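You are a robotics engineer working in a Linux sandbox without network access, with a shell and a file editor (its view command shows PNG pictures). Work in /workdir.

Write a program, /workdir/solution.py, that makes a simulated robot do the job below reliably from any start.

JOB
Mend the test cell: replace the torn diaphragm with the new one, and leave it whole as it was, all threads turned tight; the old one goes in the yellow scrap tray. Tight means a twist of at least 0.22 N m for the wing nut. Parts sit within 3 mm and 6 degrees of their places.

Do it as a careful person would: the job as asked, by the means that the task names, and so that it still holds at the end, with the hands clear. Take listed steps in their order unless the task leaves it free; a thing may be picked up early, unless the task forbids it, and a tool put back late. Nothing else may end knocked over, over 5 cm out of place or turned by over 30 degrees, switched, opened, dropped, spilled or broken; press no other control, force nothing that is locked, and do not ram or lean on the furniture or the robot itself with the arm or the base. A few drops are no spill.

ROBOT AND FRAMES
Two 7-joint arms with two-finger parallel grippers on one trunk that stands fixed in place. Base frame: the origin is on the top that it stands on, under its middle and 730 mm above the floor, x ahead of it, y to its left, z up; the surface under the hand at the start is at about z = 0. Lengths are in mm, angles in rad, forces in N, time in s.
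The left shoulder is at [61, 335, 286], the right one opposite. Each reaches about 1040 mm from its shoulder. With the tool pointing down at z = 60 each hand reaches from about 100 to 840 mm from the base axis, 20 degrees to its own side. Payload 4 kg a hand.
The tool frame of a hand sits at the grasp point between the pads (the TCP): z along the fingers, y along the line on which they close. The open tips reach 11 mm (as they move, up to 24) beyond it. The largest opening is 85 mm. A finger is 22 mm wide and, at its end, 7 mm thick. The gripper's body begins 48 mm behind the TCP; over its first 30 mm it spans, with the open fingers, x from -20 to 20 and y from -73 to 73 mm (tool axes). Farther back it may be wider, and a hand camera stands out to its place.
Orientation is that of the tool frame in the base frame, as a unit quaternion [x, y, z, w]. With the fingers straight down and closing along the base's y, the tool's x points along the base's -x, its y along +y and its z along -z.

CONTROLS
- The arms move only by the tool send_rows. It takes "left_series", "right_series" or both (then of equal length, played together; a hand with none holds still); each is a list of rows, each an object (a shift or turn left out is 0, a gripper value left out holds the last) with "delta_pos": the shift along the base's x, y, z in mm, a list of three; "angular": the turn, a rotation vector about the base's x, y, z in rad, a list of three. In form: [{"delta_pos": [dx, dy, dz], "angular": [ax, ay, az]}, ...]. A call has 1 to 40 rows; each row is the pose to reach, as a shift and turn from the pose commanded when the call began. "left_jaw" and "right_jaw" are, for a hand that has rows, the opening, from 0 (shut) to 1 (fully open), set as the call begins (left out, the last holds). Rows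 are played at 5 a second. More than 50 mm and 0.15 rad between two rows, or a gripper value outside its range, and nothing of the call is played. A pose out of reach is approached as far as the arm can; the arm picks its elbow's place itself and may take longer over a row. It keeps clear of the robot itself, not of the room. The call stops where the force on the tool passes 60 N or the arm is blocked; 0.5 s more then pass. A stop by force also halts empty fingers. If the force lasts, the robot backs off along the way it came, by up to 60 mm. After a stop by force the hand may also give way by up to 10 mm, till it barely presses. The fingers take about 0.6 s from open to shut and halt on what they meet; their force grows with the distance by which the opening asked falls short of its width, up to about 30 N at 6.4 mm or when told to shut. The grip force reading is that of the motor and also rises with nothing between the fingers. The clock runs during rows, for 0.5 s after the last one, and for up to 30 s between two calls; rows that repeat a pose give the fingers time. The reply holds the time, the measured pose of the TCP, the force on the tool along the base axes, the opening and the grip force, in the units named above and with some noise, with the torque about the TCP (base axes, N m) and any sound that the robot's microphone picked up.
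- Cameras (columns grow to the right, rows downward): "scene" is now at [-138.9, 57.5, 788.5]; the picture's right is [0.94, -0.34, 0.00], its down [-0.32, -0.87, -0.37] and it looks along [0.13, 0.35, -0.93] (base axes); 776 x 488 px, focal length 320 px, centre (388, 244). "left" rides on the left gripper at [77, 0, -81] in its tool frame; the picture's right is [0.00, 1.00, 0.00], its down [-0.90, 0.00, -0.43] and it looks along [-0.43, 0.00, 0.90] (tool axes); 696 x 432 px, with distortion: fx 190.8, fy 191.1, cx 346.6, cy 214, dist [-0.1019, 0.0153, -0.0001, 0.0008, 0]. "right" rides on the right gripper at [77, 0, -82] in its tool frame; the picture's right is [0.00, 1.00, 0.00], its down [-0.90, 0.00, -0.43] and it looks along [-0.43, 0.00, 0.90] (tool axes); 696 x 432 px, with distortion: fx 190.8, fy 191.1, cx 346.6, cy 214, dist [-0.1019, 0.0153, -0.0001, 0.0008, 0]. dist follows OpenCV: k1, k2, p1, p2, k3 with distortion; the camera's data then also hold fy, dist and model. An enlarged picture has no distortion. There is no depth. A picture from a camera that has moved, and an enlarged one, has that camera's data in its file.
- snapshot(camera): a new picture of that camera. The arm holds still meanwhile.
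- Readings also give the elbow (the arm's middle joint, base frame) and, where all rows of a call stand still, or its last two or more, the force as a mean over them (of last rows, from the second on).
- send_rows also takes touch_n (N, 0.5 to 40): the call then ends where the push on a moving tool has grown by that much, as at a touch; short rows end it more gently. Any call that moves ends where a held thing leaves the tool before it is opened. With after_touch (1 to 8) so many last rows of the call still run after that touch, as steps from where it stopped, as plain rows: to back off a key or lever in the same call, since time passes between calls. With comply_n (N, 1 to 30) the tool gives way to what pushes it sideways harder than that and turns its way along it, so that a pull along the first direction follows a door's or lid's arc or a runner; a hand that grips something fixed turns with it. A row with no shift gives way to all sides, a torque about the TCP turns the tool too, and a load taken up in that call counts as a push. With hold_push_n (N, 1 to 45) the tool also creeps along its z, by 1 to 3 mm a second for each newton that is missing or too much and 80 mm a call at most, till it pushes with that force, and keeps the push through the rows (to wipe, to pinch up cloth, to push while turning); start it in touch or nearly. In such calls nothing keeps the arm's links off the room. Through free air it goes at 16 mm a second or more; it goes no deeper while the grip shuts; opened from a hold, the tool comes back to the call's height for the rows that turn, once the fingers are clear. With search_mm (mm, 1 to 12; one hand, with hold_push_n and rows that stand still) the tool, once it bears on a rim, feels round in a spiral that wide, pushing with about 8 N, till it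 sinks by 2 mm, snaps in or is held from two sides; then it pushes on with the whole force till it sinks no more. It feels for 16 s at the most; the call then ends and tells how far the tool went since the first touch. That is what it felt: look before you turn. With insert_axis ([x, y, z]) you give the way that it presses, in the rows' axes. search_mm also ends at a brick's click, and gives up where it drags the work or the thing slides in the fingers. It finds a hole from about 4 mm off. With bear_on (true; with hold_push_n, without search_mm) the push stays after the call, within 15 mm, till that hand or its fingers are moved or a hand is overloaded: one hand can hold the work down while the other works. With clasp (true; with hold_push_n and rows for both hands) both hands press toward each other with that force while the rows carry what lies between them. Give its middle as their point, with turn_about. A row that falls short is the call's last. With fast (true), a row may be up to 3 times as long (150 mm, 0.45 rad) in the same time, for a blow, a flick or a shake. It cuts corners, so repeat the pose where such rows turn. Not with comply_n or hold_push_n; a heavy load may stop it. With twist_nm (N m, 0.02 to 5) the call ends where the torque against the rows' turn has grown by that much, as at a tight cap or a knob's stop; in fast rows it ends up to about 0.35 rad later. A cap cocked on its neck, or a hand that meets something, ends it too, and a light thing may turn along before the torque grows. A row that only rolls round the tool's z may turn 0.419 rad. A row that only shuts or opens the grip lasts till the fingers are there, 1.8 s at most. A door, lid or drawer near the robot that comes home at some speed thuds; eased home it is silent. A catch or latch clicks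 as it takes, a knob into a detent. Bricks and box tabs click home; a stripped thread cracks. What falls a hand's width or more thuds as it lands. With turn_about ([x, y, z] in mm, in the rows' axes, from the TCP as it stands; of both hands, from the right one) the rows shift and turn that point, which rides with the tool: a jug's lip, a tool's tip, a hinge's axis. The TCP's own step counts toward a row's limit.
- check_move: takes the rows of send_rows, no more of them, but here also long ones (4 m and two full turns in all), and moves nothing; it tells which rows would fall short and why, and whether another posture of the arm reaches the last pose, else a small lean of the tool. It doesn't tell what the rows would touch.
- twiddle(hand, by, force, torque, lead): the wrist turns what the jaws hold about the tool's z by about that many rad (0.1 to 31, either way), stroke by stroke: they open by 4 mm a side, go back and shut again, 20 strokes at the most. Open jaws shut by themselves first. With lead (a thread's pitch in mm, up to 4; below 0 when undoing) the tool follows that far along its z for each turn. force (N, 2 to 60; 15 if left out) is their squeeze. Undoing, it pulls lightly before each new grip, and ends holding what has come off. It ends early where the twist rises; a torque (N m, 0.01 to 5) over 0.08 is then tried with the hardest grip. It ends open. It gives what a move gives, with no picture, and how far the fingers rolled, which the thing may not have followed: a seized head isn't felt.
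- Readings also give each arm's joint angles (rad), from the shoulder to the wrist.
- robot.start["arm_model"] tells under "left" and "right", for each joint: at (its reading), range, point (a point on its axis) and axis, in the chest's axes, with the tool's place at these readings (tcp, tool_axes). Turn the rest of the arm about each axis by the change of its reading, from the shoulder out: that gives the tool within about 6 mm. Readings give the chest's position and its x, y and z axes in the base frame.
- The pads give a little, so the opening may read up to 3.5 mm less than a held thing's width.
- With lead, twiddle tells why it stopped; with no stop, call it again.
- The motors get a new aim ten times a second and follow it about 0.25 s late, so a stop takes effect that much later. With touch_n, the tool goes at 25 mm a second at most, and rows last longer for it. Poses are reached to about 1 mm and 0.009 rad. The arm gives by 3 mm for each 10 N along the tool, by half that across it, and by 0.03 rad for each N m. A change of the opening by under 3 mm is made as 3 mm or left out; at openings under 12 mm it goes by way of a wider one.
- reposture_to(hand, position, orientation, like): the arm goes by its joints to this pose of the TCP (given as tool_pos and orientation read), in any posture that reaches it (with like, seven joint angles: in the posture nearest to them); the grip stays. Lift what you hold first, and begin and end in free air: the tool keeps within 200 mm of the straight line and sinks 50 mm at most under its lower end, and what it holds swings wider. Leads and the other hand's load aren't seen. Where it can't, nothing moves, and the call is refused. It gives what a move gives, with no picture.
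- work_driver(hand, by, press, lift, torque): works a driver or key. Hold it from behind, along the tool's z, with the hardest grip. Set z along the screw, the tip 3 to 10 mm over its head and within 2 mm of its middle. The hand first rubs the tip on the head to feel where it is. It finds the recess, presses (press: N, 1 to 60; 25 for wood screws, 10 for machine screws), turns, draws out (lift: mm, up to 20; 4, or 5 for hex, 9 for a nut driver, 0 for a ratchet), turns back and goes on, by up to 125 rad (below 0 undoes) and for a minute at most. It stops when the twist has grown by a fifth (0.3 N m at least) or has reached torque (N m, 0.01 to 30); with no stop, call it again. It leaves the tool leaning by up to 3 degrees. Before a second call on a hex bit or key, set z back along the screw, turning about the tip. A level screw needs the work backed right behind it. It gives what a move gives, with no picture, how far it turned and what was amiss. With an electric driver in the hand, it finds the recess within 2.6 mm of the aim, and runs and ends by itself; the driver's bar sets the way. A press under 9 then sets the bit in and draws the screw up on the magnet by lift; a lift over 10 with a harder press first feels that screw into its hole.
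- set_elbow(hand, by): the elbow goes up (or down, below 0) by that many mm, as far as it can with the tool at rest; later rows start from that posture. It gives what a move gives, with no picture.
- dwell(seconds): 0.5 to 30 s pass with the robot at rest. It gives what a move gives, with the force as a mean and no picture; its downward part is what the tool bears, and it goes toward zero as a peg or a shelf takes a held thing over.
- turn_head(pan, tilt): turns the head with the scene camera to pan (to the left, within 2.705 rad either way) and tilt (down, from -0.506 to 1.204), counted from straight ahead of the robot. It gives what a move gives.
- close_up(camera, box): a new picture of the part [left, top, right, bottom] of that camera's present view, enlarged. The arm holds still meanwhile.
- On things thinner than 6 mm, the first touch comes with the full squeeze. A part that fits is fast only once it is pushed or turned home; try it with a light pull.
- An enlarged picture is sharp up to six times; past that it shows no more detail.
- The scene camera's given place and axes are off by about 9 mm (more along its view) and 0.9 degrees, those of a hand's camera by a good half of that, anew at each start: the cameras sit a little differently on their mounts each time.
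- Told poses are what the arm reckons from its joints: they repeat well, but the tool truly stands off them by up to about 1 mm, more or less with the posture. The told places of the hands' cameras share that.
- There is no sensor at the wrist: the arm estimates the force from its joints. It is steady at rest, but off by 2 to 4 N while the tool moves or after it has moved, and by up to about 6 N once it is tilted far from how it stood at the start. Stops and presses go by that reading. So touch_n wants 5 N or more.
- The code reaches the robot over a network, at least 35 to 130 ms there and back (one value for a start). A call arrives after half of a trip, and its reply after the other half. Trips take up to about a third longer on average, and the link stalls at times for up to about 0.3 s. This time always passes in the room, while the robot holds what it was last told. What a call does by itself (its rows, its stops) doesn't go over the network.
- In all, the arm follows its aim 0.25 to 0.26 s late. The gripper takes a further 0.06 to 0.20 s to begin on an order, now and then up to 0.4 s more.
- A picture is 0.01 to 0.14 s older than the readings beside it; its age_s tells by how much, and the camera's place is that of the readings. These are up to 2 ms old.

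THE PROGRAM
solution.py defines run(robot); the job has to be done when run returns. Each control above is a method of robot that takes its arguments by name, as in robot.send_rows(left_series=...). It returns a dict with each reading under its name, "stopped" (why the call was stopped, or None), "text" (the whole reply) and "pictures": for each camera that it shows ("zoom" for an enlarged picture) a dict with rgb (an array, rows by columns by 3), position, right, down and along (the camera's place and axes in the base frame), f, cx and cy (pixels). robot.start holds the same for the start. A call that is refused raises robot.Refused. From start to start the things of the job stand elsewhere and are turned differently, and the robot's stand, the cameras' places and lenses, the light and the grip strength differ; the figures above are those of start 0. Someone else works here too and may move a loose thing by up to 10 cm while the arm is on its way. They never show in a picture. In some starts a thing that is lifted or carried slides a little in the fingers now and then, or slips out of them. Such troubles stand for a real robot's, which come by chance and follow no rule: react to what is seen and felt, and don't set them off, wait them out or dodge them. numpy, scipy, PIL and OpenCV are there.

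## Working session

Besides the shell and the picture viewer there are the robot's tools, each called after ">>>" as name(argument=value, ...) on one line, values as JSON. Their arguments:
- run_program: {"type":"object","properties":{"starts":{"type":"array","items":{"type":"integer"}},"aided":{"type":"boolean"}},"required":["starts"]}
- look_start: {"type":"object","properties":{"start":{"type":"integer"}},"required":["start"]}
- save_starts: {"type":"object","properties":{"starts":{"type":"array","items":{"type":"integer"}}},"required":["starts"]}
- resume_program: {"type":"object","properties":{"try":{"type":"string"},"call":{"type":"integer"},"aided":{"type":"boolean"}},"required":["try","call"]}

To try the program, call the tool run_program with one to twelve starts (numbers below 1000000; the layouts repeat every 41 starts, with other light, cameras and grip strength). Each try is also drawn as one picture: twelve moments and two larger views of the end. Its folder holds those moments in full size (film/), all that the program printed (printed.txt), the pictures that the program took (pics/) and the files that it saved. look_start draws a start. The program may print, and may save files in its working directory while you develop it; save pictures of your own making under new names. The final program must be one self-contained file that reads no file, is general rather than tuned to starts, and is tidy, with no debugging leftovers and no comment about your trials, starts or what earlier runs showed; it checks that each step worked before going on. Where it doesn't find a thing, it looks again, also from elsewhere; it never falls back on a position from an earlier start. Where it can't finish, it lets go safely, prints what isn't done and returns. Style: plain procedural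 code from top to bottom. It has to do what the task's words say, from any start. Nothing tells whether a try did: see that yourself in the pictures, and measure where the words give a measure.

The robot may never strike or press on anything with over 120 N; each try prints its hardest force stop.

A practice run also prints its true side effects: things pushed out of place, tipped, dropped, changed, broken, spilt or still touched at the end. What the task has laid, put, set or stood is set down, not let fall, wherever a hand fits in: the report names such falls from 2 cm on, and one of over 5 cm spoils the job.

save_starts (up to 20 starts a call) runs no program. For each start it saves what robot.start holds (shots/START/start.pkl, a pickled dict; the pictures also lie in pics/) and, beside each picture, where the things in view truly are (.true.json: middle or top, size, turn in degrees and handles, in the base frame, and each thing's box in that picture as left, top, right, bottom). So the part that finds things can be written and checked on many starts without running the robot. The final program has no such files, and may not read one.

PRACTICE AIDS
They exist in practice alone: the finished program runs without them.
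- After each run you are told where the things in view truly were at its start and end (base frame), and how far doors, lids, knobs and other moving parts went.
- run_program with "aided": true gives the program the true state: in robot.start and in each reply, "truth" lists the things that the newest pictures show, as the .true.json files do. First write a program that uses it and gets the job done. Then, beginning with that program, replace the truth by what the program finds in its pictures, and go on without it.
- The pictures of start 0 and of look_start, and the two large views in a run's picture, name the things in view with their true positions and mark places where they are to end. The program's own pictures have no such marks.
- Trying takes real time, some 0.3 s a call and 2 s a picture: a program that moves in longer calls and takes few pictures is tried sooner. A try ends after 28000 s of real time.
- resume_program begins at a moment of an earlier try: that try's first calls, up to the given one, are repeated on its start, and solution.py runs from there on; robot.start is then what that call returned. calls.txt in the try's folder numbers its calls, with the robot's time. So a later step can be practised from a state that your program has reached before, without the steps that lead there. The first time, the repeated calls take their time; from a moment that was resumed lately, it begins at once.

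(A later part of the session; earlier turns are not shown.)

>>> run_program(starts=[1,8,9,2,11,15], aided=true)

```text
start 1: the program ran to its end; ended at 212 s after 124 calls; force stops 0; side effects: none; picture: runs/014_start1/film.png
truly, at the start (base frame, mm): new diaphragm middle [81.0, 86.0, 10.0], turned -63.0 degrees; clamp ring middle [226.0, 226.0, 46.0], turned -135.0 degrees; cell cover middle [226.0, 226.0, 72.0], turned -135.0 degrees; wing nut middle [274.0, 274.0, 75.0], turned -135.0 degrees; wing nut middle [178.0, 178.0, 75.0], turned -135.0 degrees; yellow scrap tray top [392.0, 350.0, 4.0], turned -135.0 degrees; leaflet middle [418.0, 64.0, 133.0], turned -127.0 degrees; scrap tray middle [392.0, 350.0, 14.0], turned -135.0 degrees; air hose middle [459.0, 657.0, 3.0]; air hose middle [530.0, 587.0, 3.0]
truly, at the end (base frame, mm): new diaphragm middle [81.0, 86.0, 10.0], turned -63.0 degrees; cell cover middle [226.0, 226.0, 72.0], turned -135.0 degrees; wing nut middle [274.0, 274.0, 75.0], turned -135.0 degrees; wing nut middle [178.0, 178.0, 75.0], turned 41.0 degrees; yellow scrap tray top [392.0, 350.0, 4.0], turned -135.0 degrees; leaflet middle [418.0, 64.0, 133.0], turned -127.0 degrees; scrap tray middle [392.0, 350.0, 14.0], turned -135.0 degrees; stud cap middle [-102.0, -42.0, 12.0], turned -133.0 degrees; stud cap middle [-148.0, 4.0, 12.0], turned -125.0 degrees; cable grommet middle [-194.0, 51.0, 15.0], turned -127.0 degrees; air hose middle [459.0, 657.0, 3.0]; air hose middle [530.0, 587.0, 3.0]; square bung middle [-150.0, -90.0, 9.0], turned -125.0 degrees; square bung middle [-55.0, -183.0, 9.0], turned -141.0 degrees

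start 8: the program ran to its end; ended at 210 s after 125 calls; force stops 0; side effects: none; picture: runs/014_start8/film.png
truly, at the start (base frame, mm): new diaphragm middle [85.0, 103.0, 10.0], turned 98.0 degrees; clamp ring middle [226.0, 226.0, 46.0], turned -135.0 degrees; cell cover middle [226.0, 226.0, 72.0], turned -135.0 degrees; wing nut middle [274.0, 274.0, 75.0], turned -135.0 degrees; wing nut middle [178.0, 178.0, 75.0], turned -135.0 degrees; yellow scrap tray top [392.0, 350.0, 4.0], turned -135.0 degrees; leaflet middle [454.0, 57.0, 133.0], turned -138.0 degrees; scrap tray middle [392.0, 350.0, 14.0], turned -135.0 degrees; air hose middle [459.0, 657.0, 3.0]; air hose middle [530.0, 587.0, 3.0]; hose plug middle [542.0, 708.0, 8.0], turned -19.0 degrees; hose plug middle [511.0, 740.0, 8.0], turned 122.0 degrees; hose plug middle [581.0, 669.0, 8.0], turned 103.0 degrees; hose plug middle [612.0, 638.0, 8.0], turned -32.0 degrees
truly, at the end (base frame, mm): new diaphragm middle [85.0, 103.0, 10.0], turned 98.0 degrees; clamp ring middle [226.0, 226.0, 46.0], turned -135.0 degrees; cell cover middle [226.0, 226.0, 72.0], turned -135.0 degrees; wing nut middle [274.0, 274.0, 75.0], turned -135.0 degrees; wing nut middle [178.0, 178.0, 75.0], turned 40.0 degrees; yellow scrap tray top [392.0, 350.0, 4.0], turned -135.0 degrees; leaflet middle [454.0, 57.0, 133.0], turned -138.0 degrees; scrap tray middle [392.0, 350.0, 14.0], turned -135.0 degrees; blanking plug middle [-55.0, -89.0, 12.0], turned -146.0 degrees; air hose middle [459.0, 657.0, 3.0]; stud cap middle [-148.0, 4.0, 12.0], turned -125.0 degrees; air hose middle [530.0, 587.0, 3.0]; cable grommet middle [-194.0, 51.0, 15.0], turned -127.0 degrees; hose plug middle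 [542.0, 708.0, 8.0], turned -19.0 degrees; hose plug middle [511.0, 740.0, 8.0], turned 122.0 degrees; hose plug middle [581.0, 669.0, 8.0], turned 103.0 degrees

start 9: the program ran to its end; ended at 228 s after 129 calls; force stops 0; side effects: none; picture: runs/014_start9/film.png
truly, at the start (base frame, mm): new diaphragm middle [85.0, 93.0, 10.0], turned 174.0 degrees; clamp ring middle [226.0, 226.0, 46.0], turned -135.0 degrees; cell cover middle [226.0, 226.0, 72.0], turned -135.0 degrees; wing nut middle [274.0, 274.0, 75.0], turned -135.0 degrees; wing nut middle [178.0, 178.0, 75.0], turned -135.0 degrees; yellow scrap tray top [392.0, 350.0, 4.0], turned -135.0 degrees; leaflet middle [419.0, 21.0, 133.0], turned -131.0 degrees; scrap tray middle [392.0, 350.0, 14.0], turned -135.0 degrees; air hose middle [459.0, 657.0, 3.0]; air hose middle [530.0, 587.0, 3.0]
truly, at the end (base frame, mm): new diaphragm middle [85.0, 93.0, 10.0], turned 174.0 degrees; cell cover middle [226.0, 226.0, 72.0], turned -135.0 degrees; wing nut middle [274.0, 274.0, 75.0], turned -135.0 degrees; wing nut middle [178.0, 178.0, 75.0], turned -98.0 degrees; yellow scrap tray top [392.0, 350.0, 4.0], turned -135.0 degrees; leaflet middle [419.0, 21.0, 133.0], turned -131.0 degrees; scrap tray middle [392.0, 350.0, 14.0], turned -135.0 degrees; blanking plug middle [-55.0, -89.0, 12.0], turned -146.0 degrees; stud cap middle [-148.0, 4.0, 12.0], turned -125.0 degrees; cable grommet middle [-194.0, 51.0, 15.0], turned -127.0 degrees; air hose middle [459.0, 657.0, 3.0]; air hose middle [530.0, 587.0, 3.0]; gaiter middle [-105.0, -137.0, 18.0], turned -137.0 degrees; square bung middle [-55.0, -183.0, 9.0], turned -141.0 degrees

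start 2: the program ran to its end; ended at 237 s after 129 calls; force stops 0; side effects: none; picture: runs/014_start2/film.png
truly, at the start (base frame, mm): new diaphragm middle [55.0, 141.0, 10.0], turned 129.0 degrees; clamp ring middle [226.0, 226.0, 46.0], turned -135.0 degrees; cell cover middle [226.0, 226.0, 72.0], turned -135.0 degrees; wing nut middle [274.0, 274.0, 75.0], turned -135.0 degrees; wing nut middle [178.0, 178.0, 75.0], turned -135.0 degrees; yellow scrap tray top [392.0, 350.0, 4.0], turned -135.0 degrees; leaflet middle [423.0, 62.0, 133.0], turned -128.0 degrees; air hose middle [459.0, 657.0, 3.0]; air hose middle [530.0, 587.0, 3.0]; scrap tray middle [392.0, 350.0, 14.0], turned -135.0 degrees; hose plug middle [542.0, 708.0, 8.0], turned -19.0 degrees; hose plug middle [511.0, 740.0, 8.0], turned 122.0 degrees; hose plug middle [581.0, 669.0, 8.0], turned 103.0 degrees; hose plug middle [612.0, 638.0, 8.0], turned -32.0 degrees
truly, at the end (base frame, mm): new diaphragm middle [55.0, 141.0, 10.0], turned 129.0 degrees; clamp ring middle [226.0, 226.0, 46.0], turned -135.0 degrees; cell cover middle [226.0, 226.0, 72.0], turned -135.0 degrees; wing nut middle [274.0, 274.0, 75.0], turned -135.0 degrees; wing nut middle [178.0, 178.0, 75.0], turned -140.0 degrees; yellow scrap tray top [392.0, 350.0, 4.0], turned -135.0 degrees; leaflet middle [423.0, 62.0, 133.0], turned -128.0 degrees; scrap tray middle [392.0, 350.0, 14.0], turned -135.0 degrees; stud cap middle [-102.0, -42.0, 12.0], turned -133.0 degrees; air hose middle [459.0, 657.0, 3.0]; air hose middle [530.0, 587.0, 3.0]; stud cap middle [-148.0, 4.0, 12.0], turned -125.0 degrees; cable grommet middle [-194.0, 51.0, 15.0], turned -127.0 degrees; hose plug middle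 [542.0, 708.0, 8.0], turned -19.0 degrees; hose plug middle [511.0, 740.0, 8.0], turned 122.0 degrees; hose plug middle [581.0, 669.0, 8.0], turned 103.0 degrees

start 11: the program ran to its end; ended at 212 s after 126 calls; force stops 0; side effects: none; picture: runs/014_start11/film.png
truly, at the start (base frame, mm): new diaphragm middle [132.0, 73.0, 10.0], turned -72.0 degrees; clamp ring middle [226.0, 226.0, 46.0], turned -135.0 degrees; cell cover middle [226.0, 226.0, 72.0], turned -135.0 degrees; wing nut middle [274.0, 274.0, 75.0], turned -135.0 degrees; wing nut middle [178.0, 178.0, 75.0], turned -135.0 degrees; yellow scrap tray top [392.0, 350.0, 4.0], turned -135.0 degrees; leaflet middle [479.0, 84.0, 133.0], turned -139.0 degrees; scrap tray middle [392.0, 350.0, 14.0], turned -135.0 degrees; air hose middle [530.0, 587.0, 3.0]; air hose middle [459.0, 657.0, 3.0]; hose plug middle [581.0, 669.0, 8.0], turned 103.0 degrees; hose plug middle [612.0, 638.0, 8.0], turned -32.0 degrees; hose plug middle [542.0, 708.0, 8.0], turned -19.0 degrees; hose plug middle [511.0, 740.0, 8.0], turned 122.0 degrees
truly, at the end (base frame, mm): new diaphragm middle [132.0, 73.0, 10.0], turned -72.0 degrees; cell cover middle [226.0, 226.0, 72.0], turned -135.0 degrees; wing nut middle [274.0, 274.0, 75.0], turned -135.0 degrees; wing nut middle [178.0, 178.0, 81.0], turned -59.0 degrees; yellow scrap tray top [392.0, 350.0, 4.0], turned -135.0 degrees; leaflet middle [482.0, 76.0, 133.0], turned -136.0 degrees; scrap tray middle [392.0, 350.0, 14.0], turned -135.0 degrees; blanking plug middle [-55.0, -89.0, 12.0], turned -146.0 degrees; stud cap middle [-102.0, -42.0, 12.0], turned -133.0 degrees; stud cap middle [-148.0, 4.0, 12.0], turned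 -125.0 degrees; air hose middle [530.0, 587.0, 3.0]; air hose middle [459.0, 657.0, 3.0]; cable grommet middle [-194.0, 51.0, 15.0], turned -127.0 degrees; gaiter middle [-105.0, -137.0, 18.0], turned -137.0 degrees; square bung middle [-55.0, -183.0, 9.0], turned -141.0 degrees; hose plug middle [581.0, 669.0, 8.0], turned 103.0 degrees

start 15: the program ran to its end; ended at 215 s after 124 calls; force stops 0; side effects: none; picture: runs/014_start15/film.png
truly, at the start (base frame, mm): new diaphragm middle [68.0, 78.0, 10.0], turned -91.0 degrees; clamp ring middle [226.0, 226.0, 46.0], turned -135.0 degrees; cell cover middle [226.0, 226.0, 72.0], turned -135.0 degrees; wing nut middle [274.0, 274.0, 75.0], turned -135.0 degrees; wing nut middle [178.0, 178.0, 75.0], turned -135.0 degrees; yellow scrap tray top [392.0, 350.0, 4.0], turned -135.0 degrees; leaflet middle [510.0, 149.0, 133.0], turned -139.0 degrees; scrap tray middle [392.0, 350.0, 14.0], turned -135.0 degrees; air hose middle [530.0, 587.0, 3.0]; air hose middle [459.0, 657.0, 3.0]; hose plug middle [612.0, 638.0, 8.0], turned -32.0 degrees; hose plug middle [581.0, 669.0, 8.0], turned 103.0 degrees; hose plug middle [542.0, 708.0, 8.0], turned -19.0 degrees; hose plug middle [511.0, 740.0, 8.0], turned 122.0 degrees
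truly, at the end (base frame, mm): new diaphragm middle [68.0, 78.0, 10.0], turned -91.0 degrees; clamp ring middle [226.0, 226.0, 46.0], turned -135.0 degrees; cell cover middle [226.0, 226.0, 72.0], turned -135.0 degrees; wing nut middle [274.0, 274.0, 75.0], turned -135.0 degrees; wing nut middle [178.0, 178.0, 75.0], turned 41.0 degrees; yellow scrap tray top [392.0, 350.0, 4.0], turned -135.0 degrees; scrap tray middle [392.0, 350.0, 14.0], turned -135.0 degrees; leaflet middle [510.0, 149.0, 133.0], turned -139.0 degrees; blanking plug middle [-55.0, -89.0, 12.0], turned -146.0 degrees; air hose middle [530.0, 587.0, 3.0]; stud cap middle [-148.0, 4.0, 12.0], turned -125.0 degrees; air hose middle [459.0, 657.0, 3.0]; cable grommet middle [-194.0, 51.0, 15.0], turned -127.0 degrees; hose plug middle [612.0, 638.0, 8.0], turned -32.0 degrees; hose plug middle [581.0, 669.0, 8.0], turned 103.0 degrees; hose plug middle [542.0, 708.0, 8.0], turned -19.0 degrees
```

```bash
cd /workdir; cut -c1-175 runs/014_start1/log.txt | grep -v '^right_\|^left_\|^chest\|^head' 
```

```text
0 0 0.3 5
9 before t 11.3 p [178.2 178.7  99.5] az 44.7 F [-0.9, 0.2, 1.3] T [-0.05, -0.21, 0.1] o 29.9 0.0  
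10  t 13.5 p [178.5 178.4  99.5] az 47.0 F [-1.1, 0.6, -0.3] T [-0.07, -0.24, -0.13] o 7.9 35.0  
11 break t 14.7 p [178.5 178.4  99.5] az 49.7 F [-1.4, 0.2, 1.6] T [-0.09, -0.2, -0.21] o 7.9 34.8  
12 break t 15.9 p [178.5 178.5  99.5] az 52.7 F [-1.7, -0.9, 1.9] T [0.2, -0.24, -0.32] o 7.9 34.8  
13 break t 17.1 p [178.5 178.5  99.5] az 55.7 F [-1.4, -0.5, 2.3] T [0.12, -0.08, -0.17] o 7.9 35.0  
14 break t 18.2 p [178.5 178.5  99.5] az 58.8 F [-0.8, 0.0, 2.3] T [-0.31, 0.08, -0.29] o 7.9 34.8  
15  t 19.7 p [178.4 178.5  99.8] az 135.0 F [-2.0, 0.3, 2.6] T [0.0, -0.32, 0.03] o 7.9 35.0  
     nut [([178.0, 178.0, 80.0], -86.0, 0, [66.0, 94.0])]
30 fwd t 55.7 p [178.1 178.4 104.8] az 135.3 F [-6.5, 0.7, 2.0] T [0.14, -0.1, 0.0] o 7.9 34.7  
32 fwd t 63.6 p [178.2 178.2 105.5] az 135.0 F [-4.1, -0.1, 1.9] T [-0.02, 0.0, 0.16] o 7.9 35.1  
34 fwd t 71.0 p [179.6 177.9 106.5] az 135.0 F [-2.9, -3.3, 0.4] T [-0.17, -0.12, 0.05] o 7.9 34.6  
35 pull t 72.2 p [178.7 178.1 110.4] az 134.8 F [-1.1, -0.7, 0.2] T [-0.01, -0.03, -0.02] o 7.9 34.9  
     nut [([178.0, 179.0, 102.0], -45.0, 2, [87.0, 116.0])]
43 offset 0.0 t 80.2 p [178.4 177.9 105.7] az 135.3 F [-2.0, -0.1, 2.5] T [-0.05, -0.1, 0.12] o 7.9 34.9 stopped in row 12 (right hand): the force on the tool changed by as mu
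48 offset 1.0 t 86.5 p [177.9 178.6 105.7] az 134.8 F [-0.5, -0.4, 2.3] T [-0.09, -0.08, 0.15] o 7.9 34.8 stopped in row 12 (right hand): the force on the tool changed by as m
53 offset 2.0 t 92.7 p [177.7 179.  105.7] az 135.3 F [2.3, -1.9, 2.6] T [-0.06, 0.23, 0.21] o 7.9 34.7 stopped in row 11 (right hand): the force on the tool changed by as muc
58 offset 3.0 t 98.6 p [177.5 179.2 106.2] az 135.0 F [-0.1, -1.9, 3.5] T [-0.13, -0.32, 0.15] o 7.9 34.5 stopped in row 10 (right hand): the force on the tool changed by as m
61 offset 4.5 t 103.7 p [175.2 181.8 107. ] az 135.0 F [-0.8, -0.9, 3.7] T [0.09, 0.01, 0.24] o 7.9 34.7 stopped in row 10 (right hand): the force on the tool changed by as mu
66 set t 110.3 p [178.  178.5 106.3] az 135.4 F [-0.9, 0.5, 3.0] T [-0.09, -0.07, 0.15] o 7.9 34.8 stopped in row 11 (right hand): the force on the tool changed by as much as 
     nut [([178.0, 178.0, 82.0], -45.0, 0, [68.0, 96.0])]
68 screw t 115.7 p [178.4 177.9 105.6] az -45.2 F [-1.8, 0.0, 5.4] T [0.24, -0.46, 0.09] o 7.9 35.2  
     nut [([178.0, 178.0, 81.0], 135.0, 0, [67.0, 96.0])]
70 back t 120.6 p [178.3 177.3 103.7] az 135.3 F [-1.9, -0.9, 0.7] T [0.21, -0.26, 0.22] o 50.4 0.1  
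71 screw t 127.5 p [178.2 177.9 102.9] az -44.9 F [0.0, -0.1, 5.3] T [-0.16, -0.08, 0.13] o 7.9 34.9  
     nut [([178.0, 178.0, 81.0], -45.0, 0, [67.0, 95.0])]
73 back t 132.2 p [178.4 177.5 100. ] az 135.4 F [-2.9, -0.7, 0.9] T [0.03, -0.27, 0.14] o 50.4 0.1  
74 screw t 138.5 p [178.  178.2 102.4] az -44.8 F [0.2, -0.3, 7.0] T [-0.23, -0.01, 0.18] o 7.9 35.1  
     nut [([178.0, 178.0, 80.0], 135.0, 0, [66.0, 94.0])]
76 pull t 139.8 p [178.  178.2 102.4] az -44.8 F [0.8, 2.7, -0.2] T [-0.15, -0.03, 0.17] o 7.9 34.7  
78 back t 144.9 p [178.2 177.2  99.3] az 135.3 F [-1.6, -1.2, 1.0] T [0.11, -0.04, 0.21] o 50.4 0.0  
     nut [([178.0, 178.0, 80.0], 135.0, 0, [66.0, 94.0])]
83 crank t 158.4 p [162.8 193.2 104.7] az 44.9 F [-4.0, -1.3, 3.1] T [0.28, -0.43, 0.07] o 0.0 25.6  
     nut [([178.0, 178.0, 76.0], 80.0, 0, [62.0, 90.0])]
90 tighten t 167.1 p [178.3 178.   99.6] az -100.0 F [-0.1, -2.3, 1.3] T [0.14, -0.12, 0.24] o 7.9 34.9  
     nut [([178.0, 178.0, 76.0], -100.0, 0, [62.0, 90.0])]
93 tighten t 174.9 p [178.3 178.1  98.5] az -99.8 F [-0.7, -1.1, -0.8] T [0.05, -0.3, 0.23] o 7.9 34.8  
     nut [([178.0, 178.0, 75.0], 80.0, 0, [61.0, 89.0])]
96 tighten t 181.2 p [178.3 178.   98.6] az 44.4 F [-0.1, -0.9, 2.4] T [0.15, 0.01, 0.13] o 7.9 34.9 stopped in row 6 (right hand): the torque grew by the amount asked; the co
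     nut [([178.0, 178.0, 75.0], 44.0, 0, [61.0, 89.0])]
time: 181.2
right joints allow a turn about the tool's z of: [2.967, -4.538]
stopped in row 6 (right hand): the torque grew by the amount asked; the commanded pose is now the measured one
98 rest t 182.7 p [178.3 178.   98.6] az 44.4 F [-1.1, -1.5, 2.3] T [0.14, 0.06, 0.05] o 7.9 34.7  
99 open t 184.3 p [178.6 178.2  98.6] az 44.4 F [-0.3, -0.7, 1.8] T [0.18, 0.08, 0.07] o 29.9 0.0  
100 regrip t 186.3 p [178.5 178.3  98.5] az 44.4 F [-0.6, -0.3, 1.9] T [0.19, 0.08, 0.02] o 7.9 34.9  
     nut [([178.0, 178.0, 75.0], 44.0, 0, [61.0, 89.0])]
102 more t 187.7 p [178.5 178.3  98.5] az 42.7 F [0.2, -0.2, 1.2] T [0.1, 0.0, 0.28] o 7.9 34.4  
103 more t 189.1 p [178.5 178.3  98.5] az 40.6 F [-0.6, -0.5, 0.9] T [0.07, -0.07, 0.4] o 7.9 35.0  
104 more t 190.5 p [178.4 178.3  98.5] az 39.2 F [-0.6, 0.0, 1.3] T [-0.05, -0.12, 0.92] o 8.4 35.0  
105 more t 191.9 p [178.4 178.3  98.5] az 37.1 F [-0.2, -0.4, 1.3] T [0.09, -0.06, 0.93] o 9.2 34.6  
     nut [([178.0, 178.0, 75.0], 41.0, 0, [61.0, 89.0])]
107 more t 193.3 p [178.4 178.2  98.6] az 34.6 F [0.3, -0.9, 2.3] T [0.03, -0.05, 0.99] o 10.3 34.9  
108 more t 194.7 p [178.3 178.1  98.6] az 32.3 F [-1.3, -0.4, 2.3] T [-0.01, -0.27, 1.07] o 11.2 34.8  
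109 more t 196.1 p [178.3 178.1  98.6] az 29.9 F [0.5, -0.2, 1.7] T [0.05, 0.17, 1.17] o 12.3 34.8  
110 more t 197.5 p [178.3 178.1  98.6] az 27.7 F [0.4, -0.7, 2.3] T [0.17, 0.17, 0.93] o 13.2 34.5  
     nut [([178.0, 178.0, 75.0], 41.0, 0, [61.0, 89.0])]
112 more t 198.9 p [178.2 178.   98.5] az 25.9 F [-0.3, -0.4, 1.9] T [0.07, -0.01, 1.06] o 14.1 35.1  
113 more t 200.3 p [178.1 178.   98.5] az 23.4 F [-1.2, -3.3, 3.1] T [-0.06, -0.02, 1.01] o 15.2 34.7  
114 more t 201.7 p [178.3 178.1  98.5] az 21.1 F [0.2, -0.9, 2.1] T [0.04, 0.02, 1.24] o 16.1 34.2  
115 more t 203.1 p [178.3 178.1  98.5] az 19.2 F [0.2, -1.0, 2.8] T [-0.13, 0.08, 1.32] o 16.7 34.7  
     nut [([178.0, 178.0, 75.0], 41.0, 0, [61.0, 89.0])]
117 more t 204.5 p [178.2 178.   98.4] az 16.9 F [-0.7, -2.7, 3.2] T [-0.12, -0.02, 1.42] o 18.0 34.5  
118 more t 205.9 p [178.4 178.2  98.4] az 14.7 F [0.0, -0.4, 1.5] T [-0.04, 0.13, 1.39] o 19.1 34.8  
119 more t 207.3 p [178.3 178.1  98.4] az 12.9 F [-0.4, -0.7, 1.9] T [-0.14, 0.12, 1.59] o 20.0 34.8  
120 more t 208.7 p [178.2 178.1  98.3] az 10.8 F [0.4, -0.3, 2.0] T [-0.07, -0.21, 1.63] o 21.1 34.7  
     nut [([178.0, 178.0, 75.0], 41.0, 0, [61.0, 89.0])]
122 open t 210.6 p [178.3 178.   98.4] az 7.8 F [-1.0, 0.4, 1.1] T [-0.27, 0.03, 0.02] o 40.0 0.1  
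     nut [([178.0, 178.0, 75.0], 41.0, 0, [61.0, 89.0])]
```

```bash
cd /workdir; for s in 8 9 2 11 15; do echo == $s; grep -v '^right\|^left_\|^chest\|^head\|^time\| break \| fwd \| back ' runs/014_start$s/log.txt | sed 's/stopped in row/STOP/; s/(right hand): the//; s/  */ /g; s/az //; s/ o [0-9.]* [0-9.]*//' | cut -c1-125 | awk '/ more /{m++; if(m>9) next} {print}' | tail -n +7 | head -48; done
```

```text
== 8
 nut [([178.0, 179.0, 101.0], -45.0, 0, [87.0, 115.0])]
42 offset 0.0 t 78.6 p [178.2 178. 108. ] 134.5 F [0.2, -0.4, -1.4] T [-0.03, 0.06, 0.04] STOP 8 force on the tool changed by
47 offset 1.0 t 84.0 p [178.1 178.4 106.3] 134.9 F [1.6, -3.3, -0.9] T [-0.02, 0.04, 0.11] STOP 9 force on the tool changed b
52 offset 2.0 t 89.2 p [178. 178.3 106.5] 134.9 F [1.1, -4.1, 0.2] T [0.36, 0.09, 0.25] STOP 8 force on the tool changed by a
57 offset 3.0 t 95.4 p [176.1 180.3 107.4] 135.0 F [0.3, -1.8, -0.5] T [0.24, 0.22, 0.24] STOP 11 force on the tool changed b
62 offset 4.5 t 101.1 p [174.1 181.9 107.5] 135.3 F [0.0, -1.1, -0.2] T [0.3, 0.06, -0.08] STOP 11 force on the tool changed 
67 set t 106.6 p [178. 178.6 106.6] 135.0 F [-0.5, -0.3, -0.3] T [-0.2, -0.17, 0.04] STOP 9 force on the tool changed by as m
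 nut [([178.0, 178.0, 82.0], -45.0, 0, [68.0, 96.0])]
69 screw t 111.9 p [178.6 177.8 106.1] -45.0 F [-0.4, -5.2, 2.3] T [0.1, -0.11, 0.04] 
 nut [([178.0, 178.0, 81.0], 135.0, 0, [67.0, 96.0])]
72 screw t 123.4 p [178.7 177.7 102.8] -44.9 F [-1.1, -6.1, 5.0] T [0.39, -0.05, -0.16] 
 nut [([178.0, 178.0, 81.0], -45.0, 0, [67.0, 95.0])]
75 screw t 134.6 p [179.2 177.2 102.6] -44.8 F [-0.1, -6.2, 4.8] T [-0.02, -0.03, 0.04] 
 nut [([178.0, 178.0, 80.0], 135.0, 0, [66.0, 94.0])]
77 pull t 135.8 p [179.2 177.2 102.6] -44.8 F [0.5, -3.5, -2.8] T [0.04, -0.06, 0.03] 
 nut [([178.0, 178.0, 80.0], 135.0, 0, [66.0, 94.0])]
84 crank t 154.6 p [162.6 193.7 104.1] 44.9 F [-1.3, -0.2, -0.2] T [-0.05, -0.1, 0.19] 
 nut [([178.0, 178.0, 76.0], 81.0, 0, [62.0, 90.0])]
91 tighten t 163.1 p [178. 177.3 99.6] -99.4 F [0.9, -6.5, -0.2] T [0.24, -0.06, 0.12] 
 nut [([178.0, 178.0, 76.0], -99.0, 0, [62.0, 90.0])]
94 tighten t 172.6 p [177.9 177.7 99.4] -99.7 F [1.9, -3.6, -1.4] T [-0.12, 0.23, 0.0] 
 nut [([178.0, 178.0, 75.0], 80.0, 0, [61.0, 89.0])]
97 tighten t 180.0 p [177.7 177.6 99.5] 38.4 F [0.6, -3.6, 0.6] T [0.06, 0.1, 0.86] STOP 7 torque grew by the amount asked; t
 nut [([178.0, 178.0, 75.0], 40.0, 0, [61.0, 89.0])]
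STOP 7 torque grew by the amount asked; the commanded pose is now the measured one
99 rest t 181.4 p [177.7 177.6 99.5] 38.4 F [-0.6, -4.1, 0.8] T [0.11, 0.15, 0.95] 
100 open t 183.0 p [178.2 178.1 99.3] 36.9 F [0.4, -1.0, -0.6] T [0.16, 0.08, -0.03] 
101 regrip t 184.9 p [178.1 178. 99.3] 38.3 F [0.6, -1.6, -0.3] T [0.23, -0.11, 0.76] 
 nut [([178.0, 178.0, 75.0], 40.0, 0, [61.0, 89.0])]
103 more t 186.4 p [178.1 178. 99.3] 36.6 F [1.2, -1.4, -0.5] T [0.26, 0.08, 1.12] 
104 more t 187.7 p [178. 177.9 99.3] 34.4 F [1.7, -0.9, 0.3] T [0.17, 0.08, 1.08] 
105 more t 189.1 p [178. 177.8 99.3] 32.3 F [1.8, -0.5, 0.2] T [0.13, 0.1, 0.93] 
106 more t 190.4 p [177.9 177.8 99.3] 29.9 F [1.1, -0.6, 0.1] T [0.13, 0.16, 1.3] 
 nut [([178.0, 178.0, 75.0], 40.0, 0, [61.0, 89.0])]
108 more t 191.9 p [177.9 177.8 99.3] 27.7 F [1.7, -0.4, 0.2] T [-0.05, 0.04, 1.32] 
109 more t 193.3 p [177.7 177.7 99.3] 25.3 F [2.1, -0.5, -0.1] T [-0.04, 0.15, 1.2] 
110 more t 194.6 p [177.9 177.8 99.2] 23.5 F [-0.7, -2.4, 0.4] T [0.1, 0.17, 1.44] 
111 more t 196.0 p [178.1 177.9 99.2] 21.1 F [0.6, -0.3, 0.5] T [-0.01, -0.03, 1.43] 
 nut [([178.0, 178.0, 75.0], 40.0, 0, [61.0, 89.0])]
113 more t 197.4 p [178. 177.8 99.2] 19.1 F [0.6, -0.9, 0.5] T [0.05, 0.03, 1.4] 
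 nut [([178.0, 178.0, 75.0], 40.0, 0, [61.0, 89.0])]
 nut [([178.0, 178.0, 75.0], 40.0, 0, [61.0, 89.0])]
123 open t 208.5 p [178.2 178. 99.1] 0.5 F [0.3, 0.7, -1.0] T [0.06, 0.16, -0.02] 
 nut [([178.0, 178.0, 75.0], 40.0, 0, [61.0, 89.0])]
== 9
 nut [([179.0, 177.0, 101.0], -45.0, 2, [86.0, 116.0])]
43 offset 0.0 t 83.2 p [179.1 177.4 106.8] 135.0 F [-0.1, 0.3, -0.9] T [-0.28, -0.07, 0.01] STOP 10 force on the tool changed
48 offset 1.0 t 89.5 p [177.4 178.6 106.6] 135.0 F [0.9, 0.2, -0.2] T [-0.16, 0.06, 0.16] STOP 12 force on the tool changed b
53 offset 2.0 t 96.0 p [177.5 179.5 106.2] 135.0 F [-0.2, 0.3, -0.4] T [-0.22, -0.15, 0.09] STOP 12 force on the tool changed
58 offset 3.0 t 102.2 p [176.3 180.1 106.6] 135.0 F [-1.7, 0.7, 0.3] T [-0.08, -0.36, -0.03] STOP 12 force on the tool change
63 offset 4.5 t 109.0 p [174.9 181.4 106.5] 135.0 F [-0.6, 0.1, 1.0] T [-0.17, -0.16, 0.08] STOP 12 force on the tool changed
68 set t 115.3 p [177.1 179.6 106.6] 135.0 F [-0.1, 0.3, 0.7] T [-0.01, -0.16, 0.17] STOP 12 force on the tool changed by as 
 nut [([177.0, 180.0, 83.0], -45.0, 4, [68.0, 99.0])]
70 screw t 120.7 p [177.7 179.2 105.2] -45.2 F [0.8, -2.1, 5.6] T [-0.14, -0.11, 0.07] 
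 nut [([178.0, 178.0, 82.0], 135.0, 0, [68.0, 96.0])]
73 screw t 132.6 p [179.2 177.2 103.1] -44.9 F [3.2, -6.4, 5.8] T [0.15, 0.27, -0.02] 
 nut [([178.0, 178.0, 81.0], -45.0, 0, [67.0, 95.0])]
76 screw t 143.7 p [179.6 176.9 103.2] -44.7 F [3.1, -8.2, 5.4] T [-0.07, -0.01, 0.15] 
 nut [([178.0, 178.0, 81.0], 135.0, 0, [67.0, 95.0])]
78 pull t 145.1 p [179.6 176.9 103.2] -44.7 F [3.3, -5.4, -2.2] T [-0.05, -0.13, 0.14] 
 nut [([178.0, 178.0, 81.0], 135.0, 0, [67.0, 95.0])]
85 crank t 164.4 p [161.9 193.7 104.3] 44.9 F [-2.5, -0.2, -0.8] T [-0.07, -0.36, 0.0] 
 nut [([178.0, 178.0, 77.0], 82.0, 0, [63.0, 91.0])]
92 tighten t 173.4 p [178.1 178.3 100.8] -98.0 F [0.0, 0.2, -0.2] T [-0.13, -0.29, -0.02] 
 nut [([178.0, 178.0, 76.0], -98.0, 0, [62.0, 90.0])]
95 tighten t 181.5 p [178. 178.5 100.4] -98.1 F [-0.4, 2.8, 0.9] T [-0.13, -0.2, 0.1] 
 nut [([178.0, 178.0, 76.0], 82.0, 0, [62.0, 90.0])]
98 tighten t 190.4 p [178.1 178.8 99.3] -97.5 F [0.4, 2.7, 0.7] T [0.02, 0.08, 0.19] 
 nut [([178.0, 178.0, 75.0], -97.0, 0, [61.0, 89.0])]
101 tighten t 196.4 p [177.6 176.8 99.9] 77.1 F [0.5, -2.4, -0.5] T [0.06, -0.19, 0.57] STOP 5 torque grew by the amount aske
 nut [([178.0, 178.0, 75.0], -98.0, 0, [61.0, 89.0])]
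STOP 5 torque grew by the amount asked; the commanded pose is now the measured one
103 rest t 198.0 p [177.7 176.8 99.9] 77.2 F [-0.2, -3.5, 0.0] T [0.08, -0.15, 0.64] 
104 open t 199.6 p [177.5 177.8 99.8] 76.2 F [-0.2, -0.6, -1.7] T [0.14, -0.04, 0.01] 
105 regrip t 201.6 p [177.9 177.6 99.8] 77.3 F [0.1, -0.4, -1.5] T [0.1, -0.19, 0.72] 
 nut [([178.0, 178.0, 75.0], -98.0, 0, [61.0, 89.0])]
107 more t 203.2 p [177.9 177.7 99.8] 75.3 F [0.3, 0.3, -1.1] T [-0.14, -0.2, 0.8] 
108 more t 204.6 p [177.9 177.7 99.8] 73.3 F [0.1, 0.2, -0.8] T [-0.15, -0.31, 0.87] 
109 more t 206.0 p [177.9 177.6 99.8] 70.6 F [0.5, 0.0, -0.5] T [-0.11, -0.08, 0.88] 
110 more t 207.4 p [177.9 177.6 99.8] 68.5 F [0.4, 0.1, -0.3] T [0.06, -0.06, 0.99] 
 nut [([178.0, 178.0, 75.0], -98.0, 0, [61.0, 89.0])]
112 more t 209.0 p [177.9 177.6 99.8] 66.3 F [0.5, -1.1, -0.3] T [0.22, -0.17, 1.15] 
113 more t 210.4 p [177.9 177.6 99.8] 64.1 F [0.4, -1.6, -0.1] T [0.28, -0.13, 0.97] 
114 more t 211.8 p [177.9 177.6 99.7] 62.1 F [0.8, -1.0, 0.2] T [0.22, -0.18, 1.02] 
115 more t 213.2 p [177.9 177.7 99.7] 59.8 F [1.2, -0.8, 0.2] T [-0.02, -0.22, 1.27] 
 nut [([178.0, 178.0, 75.0], -98.0, 0, [61.0, 89.0])]
117 more t 214.8 p [177.9 177.6 99.7] 57.7 F [1.7, 0.0, -0.1] T [-0.12, -0.12, 1.36] 
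 nut [([178.0, 178.0, 75.0], -98.0, 0, [61.0, 89.0])]
 nut [([178.0, 178.0, 75.0], -98.0, 0, [61.0, 89.0])]
127 open t 226.8 p [178. 177.8 100.1] 39.4 F [0.5, -0.5, 0.7] T [0.02, -0.16, 0.1] 
 nut [([178.0, 178.0, 75.0], -98.0, 0, [61.0, 89.0])]
== 2
 nut [([178.0, 178.0, 102.0], -45.0, 0, [88.0, 116.0])]
43 offset 0.0 t 84.1 p [178.2 178.2 105.8] 135.0 F [1.9, -1.4, 1.9] T [0.15, 0.22, 0.23] STOP 12 force on the tool changed by
48 offset 1.0 t 90.7 p [177.9 178.8 105.9] 135.4 F [0.8, -1.3, 0.4] T [0.17, -0.05, 0.02] STOP 12 force on the tool changed b
53 offset 2.0 t 97.2 p [177.2 179.5 105.7] 134.9 F [1.6, -1.5, 0.4] T [0.15, 0.01, 0.15] STOP 12 force on the tool changed by
58 offset 3.0 t 103.5 p [177.1 179.8 105.8] 135.0 F [0.1, -1.3, 1.7] T [0.15, -0.14, 0.08] STOP 11 force on the tool changed 
63 offset 4.5 t 111.2 p [175.6 181.9 106.4] 135.4 F [-0.6, -1.1, 1.8] T [0.05, -0.17, 0.17] STOP 11 force on the tool changed
68 set t 116.9 p [179.9 176.9 107.2] 135.0 F [-0.2, -1.9, 1.5] T [0.01, -0.27, 0.1] STOP 9 force on the tool changed by as mu
 nut [([179.0, 178.0, 84.0], -45.0, 6, [68.0, 99.0])]
70 screw t 122.5 p [177.1 179.4 107. ] -45.1 F [-1.2, 0.8, 2.3] T [0.24, 0.26, 0.17] 
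 nut [([178.0, 179.0, 83.0], 135.0, 5, [68.0, 99.0])]
73 screw t 136.9 p [177.4 179.2 103.7] -44.8 F [-1.4, 0.2, 5.3] T [0.26, 0.1, 0.19] 
 nut [([178.0, 178.0, 82.0], -45.0, 0, [67.0, 96.0])]
76 screw t 148.3 p [178.2 178.5 102.9] -44.7 F [-1.3, -1.9, 6.0] T [0.06, 0.03, 0.15] 
 nut [([178.0, 178.0, 81.0], 135.0, 0, [67.0, 95.0])]
78 pull t 149.7 p [178.2 178.5 102.9] -44.7 F [-1.5, 1.1, -1.6] T [0.09, -0.08, 0.17] 
 nut [([178.0, 178.0, 81.0], 135.0, 0, [67.0, 95.0])]
85 crank t 169.1 p [161.8 193.4 103.9] 45.5 F [-0.8, -3.5, -0.3] T [0.35, 0.07, 0.01] 
 nut [([178.0, 178.0, 77.0], 85.0, 0, [63.0, 91.0])]
92 tighten t 178.5 p [178.2 177.7 100.4] -95.6 F [1.3, -2.6, -0.9] T [-0.18, 0.17, 0.21] 
 nut [([178.0, 178.0, 76.0], -96.0, 0, [62.0, 90.0])]
95 tighten t 187.8 p [178.4 177.6 98.8] -94.9 F [1.5, -0.8, 0.5] T [0.19, 0.12, 0.07] 
 nut [([178.0, 178.0, 76.0], 85.0, 0, [62.0, 90.0])]
98 tighten t 197.4 p [178.3 178.2 98.1] -95.1 F [0.9, -1.4, 1.1] T [0.18, -0.07, 0.06] 
 nut [([178.0, 178.0, 75.0], -95.0, 0, [61.0, 89.0])]
101 tighten t 203.7 p [177.5 177.3 99.5] 38.1 F [1.5, -3.0, 1.6] T [0.2, 0.01, 0.69] STOP 7 torque grew by the amount asked; 
 nut [([178.0, 178.0, 75.0], -140.0, 0, [61.0, 89.0])]
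STOP 7 torque grew by the amount asked; the commanded pose is now the measured one
103 rest t 205.3 p [177.6 177.3 99.5] 38.1 F [0.1, -3.8, 2.0] T [0.23, 0.02, 0.74] 
104 open t 207.9 p [178.3 178.2 98.4] 37.1 F [0.9, -1.8, 0.8] T [0.3, 0.03, 0.02] 
105 regrip t 209.9 p [178.4 177.9 98.3] 38.3 F [2.0, -2.4, 0.6] T [0.09, -0.01, 0.83] 
 nut [([178.0, 178.0, 75.0], -140.0, 0, [61.0, 89.0])]
107 more t 211.5 p [178.4 177.9 98.3] 36.1 F [2.0, -1.4, 1.2] T [0.14, 0.08, 1.0] 
108 more t 212.9 p [178.3 177.8 98.3] 34.2 F [1.8, -0.8, -0.1] T [0.02, 0.07, 0.99] 
109 more t 214.3 p [178.3 177.8 98.3] 31.9 F [0.0, -3.1, 0.5] T [0.02, -0.07, 1.03] 
110 more t 215.8 p [178.5 177.9 98.3] 29.4 F [1.2, -0.5, 0.2] T [-0.01, 0.02, 1.1] 
 nut [([178.0, 178.0, 75.0], -140.0, 0, [61.0, 89.0])]
112 more t 217.3 p [178.3 177.8 98.3] 27.0 F [1.8, -1.6, 1.2] T [0.13, 0.07, 1.08] 
113 more t 218.7 p [178.4 177.9 98.3] 25.3 F [0.5, -4.5, 1.6] T [0.23, -0.01, 1.19] 
114 more t 220.2 p [178.5 178. 98.4] 22.6 F [1.7, -1.1, 0.6] T [0.0, 0.05, 1.18] 
115 more t 221.6 p [178.5 177.9 98.3] 20.6 F [2.2, -0.2, 0.7] T [-0.11, 0.07, 1.28] 
 nut [([178.0, 178.0, 75.0], -140.0, 0, [61.0, 89.0])]
117 more t 223.2 p [178.4 177.8 98.3] 18.6 F [2.3, -1.0, 1.6] T [0.0, 0.19, 1.33] 
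 nut [([178.0, 178.0, 75.0], -140.0, 0, [61.0, 89.0])]
 nut [([178.0, 178.0, 75.0], -140.0, 0, [61.0, 89.0])]
127 open t 235.1 p [178.3 177.9 98.9] 0.2 F [0.5, -0.8, 0.7] T [0.1, -0.04, 0.11] 
 nut [([178.0, 178.0, 75.0], -140.0, 0, [61.0, 89.0])]
== 11
 nut [([178.0, 179.0, 102.0], -45.0, 0, [88.0, 116.0])]
43 offset 0.0 t 83.2 p [178.9 177.9 105. ] 134.7 F [-0.1, -0.3, -0.2] T [-0.25, -0.17, 0.15] STOP 12 force on the tool change
48 offset 1.0 t 89.0 p [178.7 177.8 105.2] 135.1 F [2.8, 0.3, -5.2] T [-0.17, -0.12, 0.23] STOP 9 force on the tool changed b
53 offset 2.0 t 95.4 p [176.4 180.1 106.1] 135.1 F [-1.0, 0.1, 0.8] T [0.0, -0.31, 0.06] STOP 12 force on the tool changed by
58 offset 3.0 t 101.6 p [175.7 180.1 106. ] 134.6 F [0.6, 0.3, 0.4] T [-0.23, -0.11, 0.0] STOP 12 force on the tool changed b
63 offset 4.5 t 107.9 p [175.5 181.2 106.1] 135.1 F [0.3, -0.5, -0.3] T [-0.16, -0.01, 0.13] STOP 12 force on the tool change
68 set t 114.4 p [178.5 178. 105. ] 135.0 F [2.0, 0.2, -2.4] T [-0.13, -0.07, 0.1] STOP 12 force on the tool changed by as mu
 nut [([178.0, 178.0, 82.0], -45.0, 0, [68.0, 96.0])]
70 screw t 118.5 p [179. 178.6 104.7] -45.5 F [3.2, 1.4, -1.5] T [-0.11, -0.11, 0.19] 
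 nut [([178.0, 178.0, 82.0], 135.0, 0, [67.0, 96.0])]
73 screw t 126.4 p [179.5 178.1 104.1] -45.8 F [2.5, -1.1, -0.5] T [0.03, -0.2, 0.13] 
 nut [([178.0, 178.0, 81.0], -46.0, 0, [67.0, 95.0])]
76 screw t 133.3 p [178.7 178.7 103.8] 104.3 F [1.0, 1.7, -0.2] T [-0.21, -0.38, 0.18] STOP 5 torque grew by the amount asked
 nut [([178.0, 178.0, 81.0], -75.0, 0, [67.0, 95.0])]
78 pull t 134.7 p [178.7 178.7 103.9] 104.5 F [0.7, 4.1, -8.6] T [-0.16, -0.39, 0.15] 
 nut [([178.0, 178.0, 81.0], -75.0, 0, [67.0, 95.0])]
STOP STOP 4 arm was blocked (upper arm on something outside); the commanded pose is now the measured one
85 crank t 152.2 p [177. 177. 110.8] -55.2 F [5.0, 39.1, -0.9] T [0.64, -0.02, 0.03] ['stops so far: 1']
 nut [([178.0, 178.0, 81.0], -55.0, 0, [67.0, 95.0])]
STOP STOP 1 held thing left the tool; the commanded pose is now the measured one
92 tighten t 162.4 p [169.8 155.1 124. ] 130.5 F [0.4, 0.0, -0.9] T [0.05, -0.12, 0.1] ['stops so far: 1']
 nut [([178.0, 178.0, 81.0], -59.0, 0, [67.0, 95.0])]
95 tighten t 171.4 p [169.6 154.9 123.5] 130.3 F [1.0, 0.3, -2.6] T [-0.19, 0.06, 0.05] ['stops so far: 1']
 nut [([178.0, 178.0, 81.0], -59.0, 0, [67.0, 95.0])]
98 tighten t 180.5 p [169.8 154.8 122.6] -165.9 F [0.8, 0.6, -0.4] T [-0.21, -0.12, 0.12] STOP 9 torque grew by the amount as
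 nut [([178.0, 178.0, 81.0], -59.0, 0, [67.0, 95.0])]
stops so far: 1
STOP 9 torque grew by the amount asked; the commanded pose is now the measured one
100 rest t 182.0 p [169.8 154.8 122.4] -165.8 F [0.7, 0.6, -0.3] T [-0.23, -0.11, 0.11] ['stops so far: 1']
101 open t 183.9 p [169.8 154.8 122.4] -165.8 F [0.7, 0.6, -0.3] T [-0.23, -0.14, 0.12] ['stops so far: 1']
102 regrip t 185.7 p [169.8 154.8 122.3] -165.8 F [0.6, 0.6, -0.3] T [-0.23, -0.14, 0.12] ['stops so far: 1']
 nut [([178.0, 178.0, 81.0], -59.0, 0, [67.0, 95.0])]
104 more t 187.2 p [169.8 154.7 122.3] -167.8 F [0.5, 0.7, -0.9] T [-0.14, 0.06, 0.12] ['stops so far: 1']
105 more t 188.7 p [169.8 154.7 122.2] -170.2 F [1.0, 0.6, 0.2] T [-0.22, 0.08, 0.05] ['stops so far: 1']
106 more t 190.1 p [170. 154.6 122.9] -172.4 F [0.8, 0.5, 0.0] T [-0.2, -0.11, 0.18] ['stops so far: 1']
107 more t 191.5 p [170.1 154.5 122.5] -174.7 F [0.6, 1.0, -0.7] T [-0.18, -0.1, 0.13] ['stops so far: 1']
 nut [([178.0, 178.0, 81.0], -59.0, 0, [67.0, 95.0])]
109 more t 193.1 p [170. 154.5 122.4] -177.1 F [0.9, 1.1, 0.1] T [-0.21, 0.12, 0.02] ['stops so far: 1']
110 more t 194.5 p [170.1 154.9 122.2] -179.3 F [1.6, 0.3, -1.2] T [-0.15, 0.03, -0.07] ['stops so far: 1']
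111 more t 195.9 p [170.3 154.9 122.1] 178.5 F [0.9, 0.8, -1.2] T [-0.27, -0.01, 0.0] ['stops so far: 1']
112 more t 197.3 p [170.2 154.8 122.9] 176.2 F [1.4, 0.0, -1.3] T [-0.04, -0.01, 0.12] ['stops so far: 1']
 nut [([178.0, 178.0, 81.0], -59.0, 0, [67.0, 95.0])]
114 more t 198.9 p [170.3 154.7 122.6] 173.9 F [0.6, 0.1, -0.8] T [-0.18, -0.17, 0.21] ['stops so far: 1']
 nut [([178.0, 178.0, 81.0], -59.0, 0, [67.0, 95.0])]
 nut [([178.0, 178.0, 81.0], -59.0, 0, [67.0, 95.0])]
124 open t 210.9 p [170.2 155.7 121.9] 157.9 F [0.0, 1.4, -1.6] T [-0.27, -0.16, 0.08] ['stops so far: 1']
 nut [([178.0, 178.0, 81.0], -59.0, 0, [67.0, 95.0])]
== 15
 nut [([179.0, 178.0, 102.0], -45.0, 0, [87.0, 116.0])]
43 offset 0.0 t 82.5 p [178.4 178.2 105.4] 135.4 F [1.1, 1.3, 1.6] T [-0.18, 0.17, 0.11] STOP 12 force on the tool changed by
48 offset 1.0 t 88.6 p [178.1 178. 105.5] 135.3 F [1.9, -2.1, 1.7] T [-0.17, 0.25, 0.08] STOP 11 force on the tool changed by
53 offset 2.0 t 94.6 p [176. 180. 106.3] 134.8 F [-1.1, -0.3, 1.1] T [-0.23, -0.05, 0.07] STOP 12 force on the tool changed b
56 offset 3.0 t 98.9 p [175.4 180.7 106.4] 135.3 F [-0.6, 0.5, 1.5] T [-0.34, 0.12, -0.05] STOP 11 force on the tool changed 
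61 offset 4.5 t 104.9 p [174.7 180.9 106.4] 134.8 F [-0.7, 0.8, 2.4] T [-0.42, -0.04, -0.14] STOP 11 force on the tool change
66 set t 111.1 p [178.1 177.9 105.8] 135.2 F [0.0, -1.0, 1.6] T [-0.13, 0.03, 0.03] STOP 12 force on the tool changed by as m
 nut [([178.0, 178.0, 82.0], -45.0, 0, [68.0, 96.0])]
68 screw t 116.5 p [178. 178.3 105.1] -45.0 F [-1.3, -4.6, 11.2] T [-0.33, -0.17, 0.17] 
 nut [([178.0, 178.0, 81.0], 135.0, 0, [67.0, 96.0])]
71 screw t 128.0 p [178.3 178.1 99.7] -44.8 F [-2.6, -4.2, 8.5] T [-0.25, -0.06, -0.17] 
 nut [([178.0, 178.0, 81.0], -45.0, 0, [67.0, 95.0])]
74 screw t 139.5 p [178.6 178. 94.5] -44.7 F [-0.6, -6.1, 10.0] T [-0.02, -0.04, 0.11] 
 nut [([178.0, 178.0, 80.0], 136.0, 0, [66.0, 94.0])]
76 pull t 140.8 p [178.6 178. 94.6] -44.7 F [-0.5, -3.6, 2.9] T [0.09, -0.12, 0.11] 
 nut [([178.0, 178.0, 80.0], 136.0, 0, [66.0, 94.0])]
83 crank t 159.9 p [162.3 192.5 104. ] 45.2 F [-1.1, -1.2, 2.6] T [-0.12, 0.01, 0.03] 
 nut [([178.0, 178.0, 76.0], 81.0, 0, [62.0, 90.0])]
90 tighten t 168.8 p [178.3 177.8 98.9] -99.2 F [0.7, -3.4, 1.0] T [-0.22, 0.03, 0.1] 
 nut [([178.0, 178.0, 76.0], -99.0, 0, [62.0, 90.0])]
93 tighten t 176.6 p [178.3 178. 98.8] -99.3 F [-0.5, -3.8, 0.6] T [-0.02, -0.12, 0.0] 
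 nut [([178.0, 178.0, 75.0], 81.0, 0, [61.0, 89.0])]
96 tighten t 183.4 p [175.2 175.7 97.9] 19.2 F [-1.4, -5.0, 2.0] T [0.04, -0.02, 0.82] STOP 7 torque grew by the amount asked
 nut [([178.0, 178.0, 75.0], 41.0, 0, [61.0, 89.0])]
STOP 7 torque grew by the amount asked; the commanded pose is now the measured one
98 rest t 184.9 p [175.2 175.7 97.9] 19.1 F [-2.1, -5.0, 2.1] T [0.06, -0.02, 0.98] 
99 open t 186.9 p [175.1 175.6 97.9] 19.1 F [-0.1, -0.6, 0.4] T [0.15, 0.02, 0.22] 
100 regrip t 188.9 p [175. 175.5 97.9] 20.3 F [0.2, -1.7, 0.3] T [0.19, 0.07, 0.97] 
 nut [([178.0, 178.0, 75.0], 41.0, 0, [61.0, 89.0])]
102 more t 190.4 p [175.2 175.7 97.8] 17.9 F [-4.0, -5.7, 1.8] T [0.08, 0.11, 1.24] 
103 more t 191.7 p [175.4 175.7 97.7] 15.6 F [-2.3, -4.4, 0.1] T [0.03, 0.2, 1.34] 
104 more t 193.1 p [175.5 176. 97.7] 13.7 F [-2.1, -5.4, 0.6] T [0.24, 0.14, 1.54] 
105 more t 194.5 p [175.9 176.3 97.8] 11.6 F [-2.2, -5.1, 0.5] T [0.19, 0.18, 1.56] 
 nut [([178.0, 178.0, 75.0], 41.0, 0, [61.0, 89.0])]
107 more t 196.0 p [176.2 176.6 97.8] 9.3 F [-3.0, -4.6, -0.1] T [0.13, 0.18, 1.79] 
108 more t 197.3 p [176.4 176.7 97.7] 7.1 F [-1.7, -4.6, 0.0] T [0.19, 0.15, 1.96] 
109 more t 198.7 p [176.8 176.8 97.6] 5.0 F [-1.2, -5.0, 0.1] T [0.17, 0.14, 2.14] 
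110 more t 200.1 p [177.1 177.2 97.6] 3.1 F [-0.4, -4.8, 0.4] T [0.18, 0.25, 2.23] 
 nut [([178.0, 178.0, 75.0], 40.0, 0, [61.0, 89.0])]
112 more t 201.6 p [176.4 177. 97.4] -1.1 F [-3.1, -2.6, 0.3] T [0.17, 0.18, 1.31] 
 nut [([178.0, 178.0, 75.0], 41.0, 0, [61.0, 89.0])]
 nut [([178.0, 178.0, 75.0], 41.0, 0, [61.0, 89.0])]
122 open t 213.6 p [170.8 177.6 97.5] -16.9 F [-0.2, 0.0, 0.6] T [-0.1, 0.02, -0.02] 
 nut [([178.0, 178.0, 75.0], 41.0, 0, [61.0, 89.0])]
```

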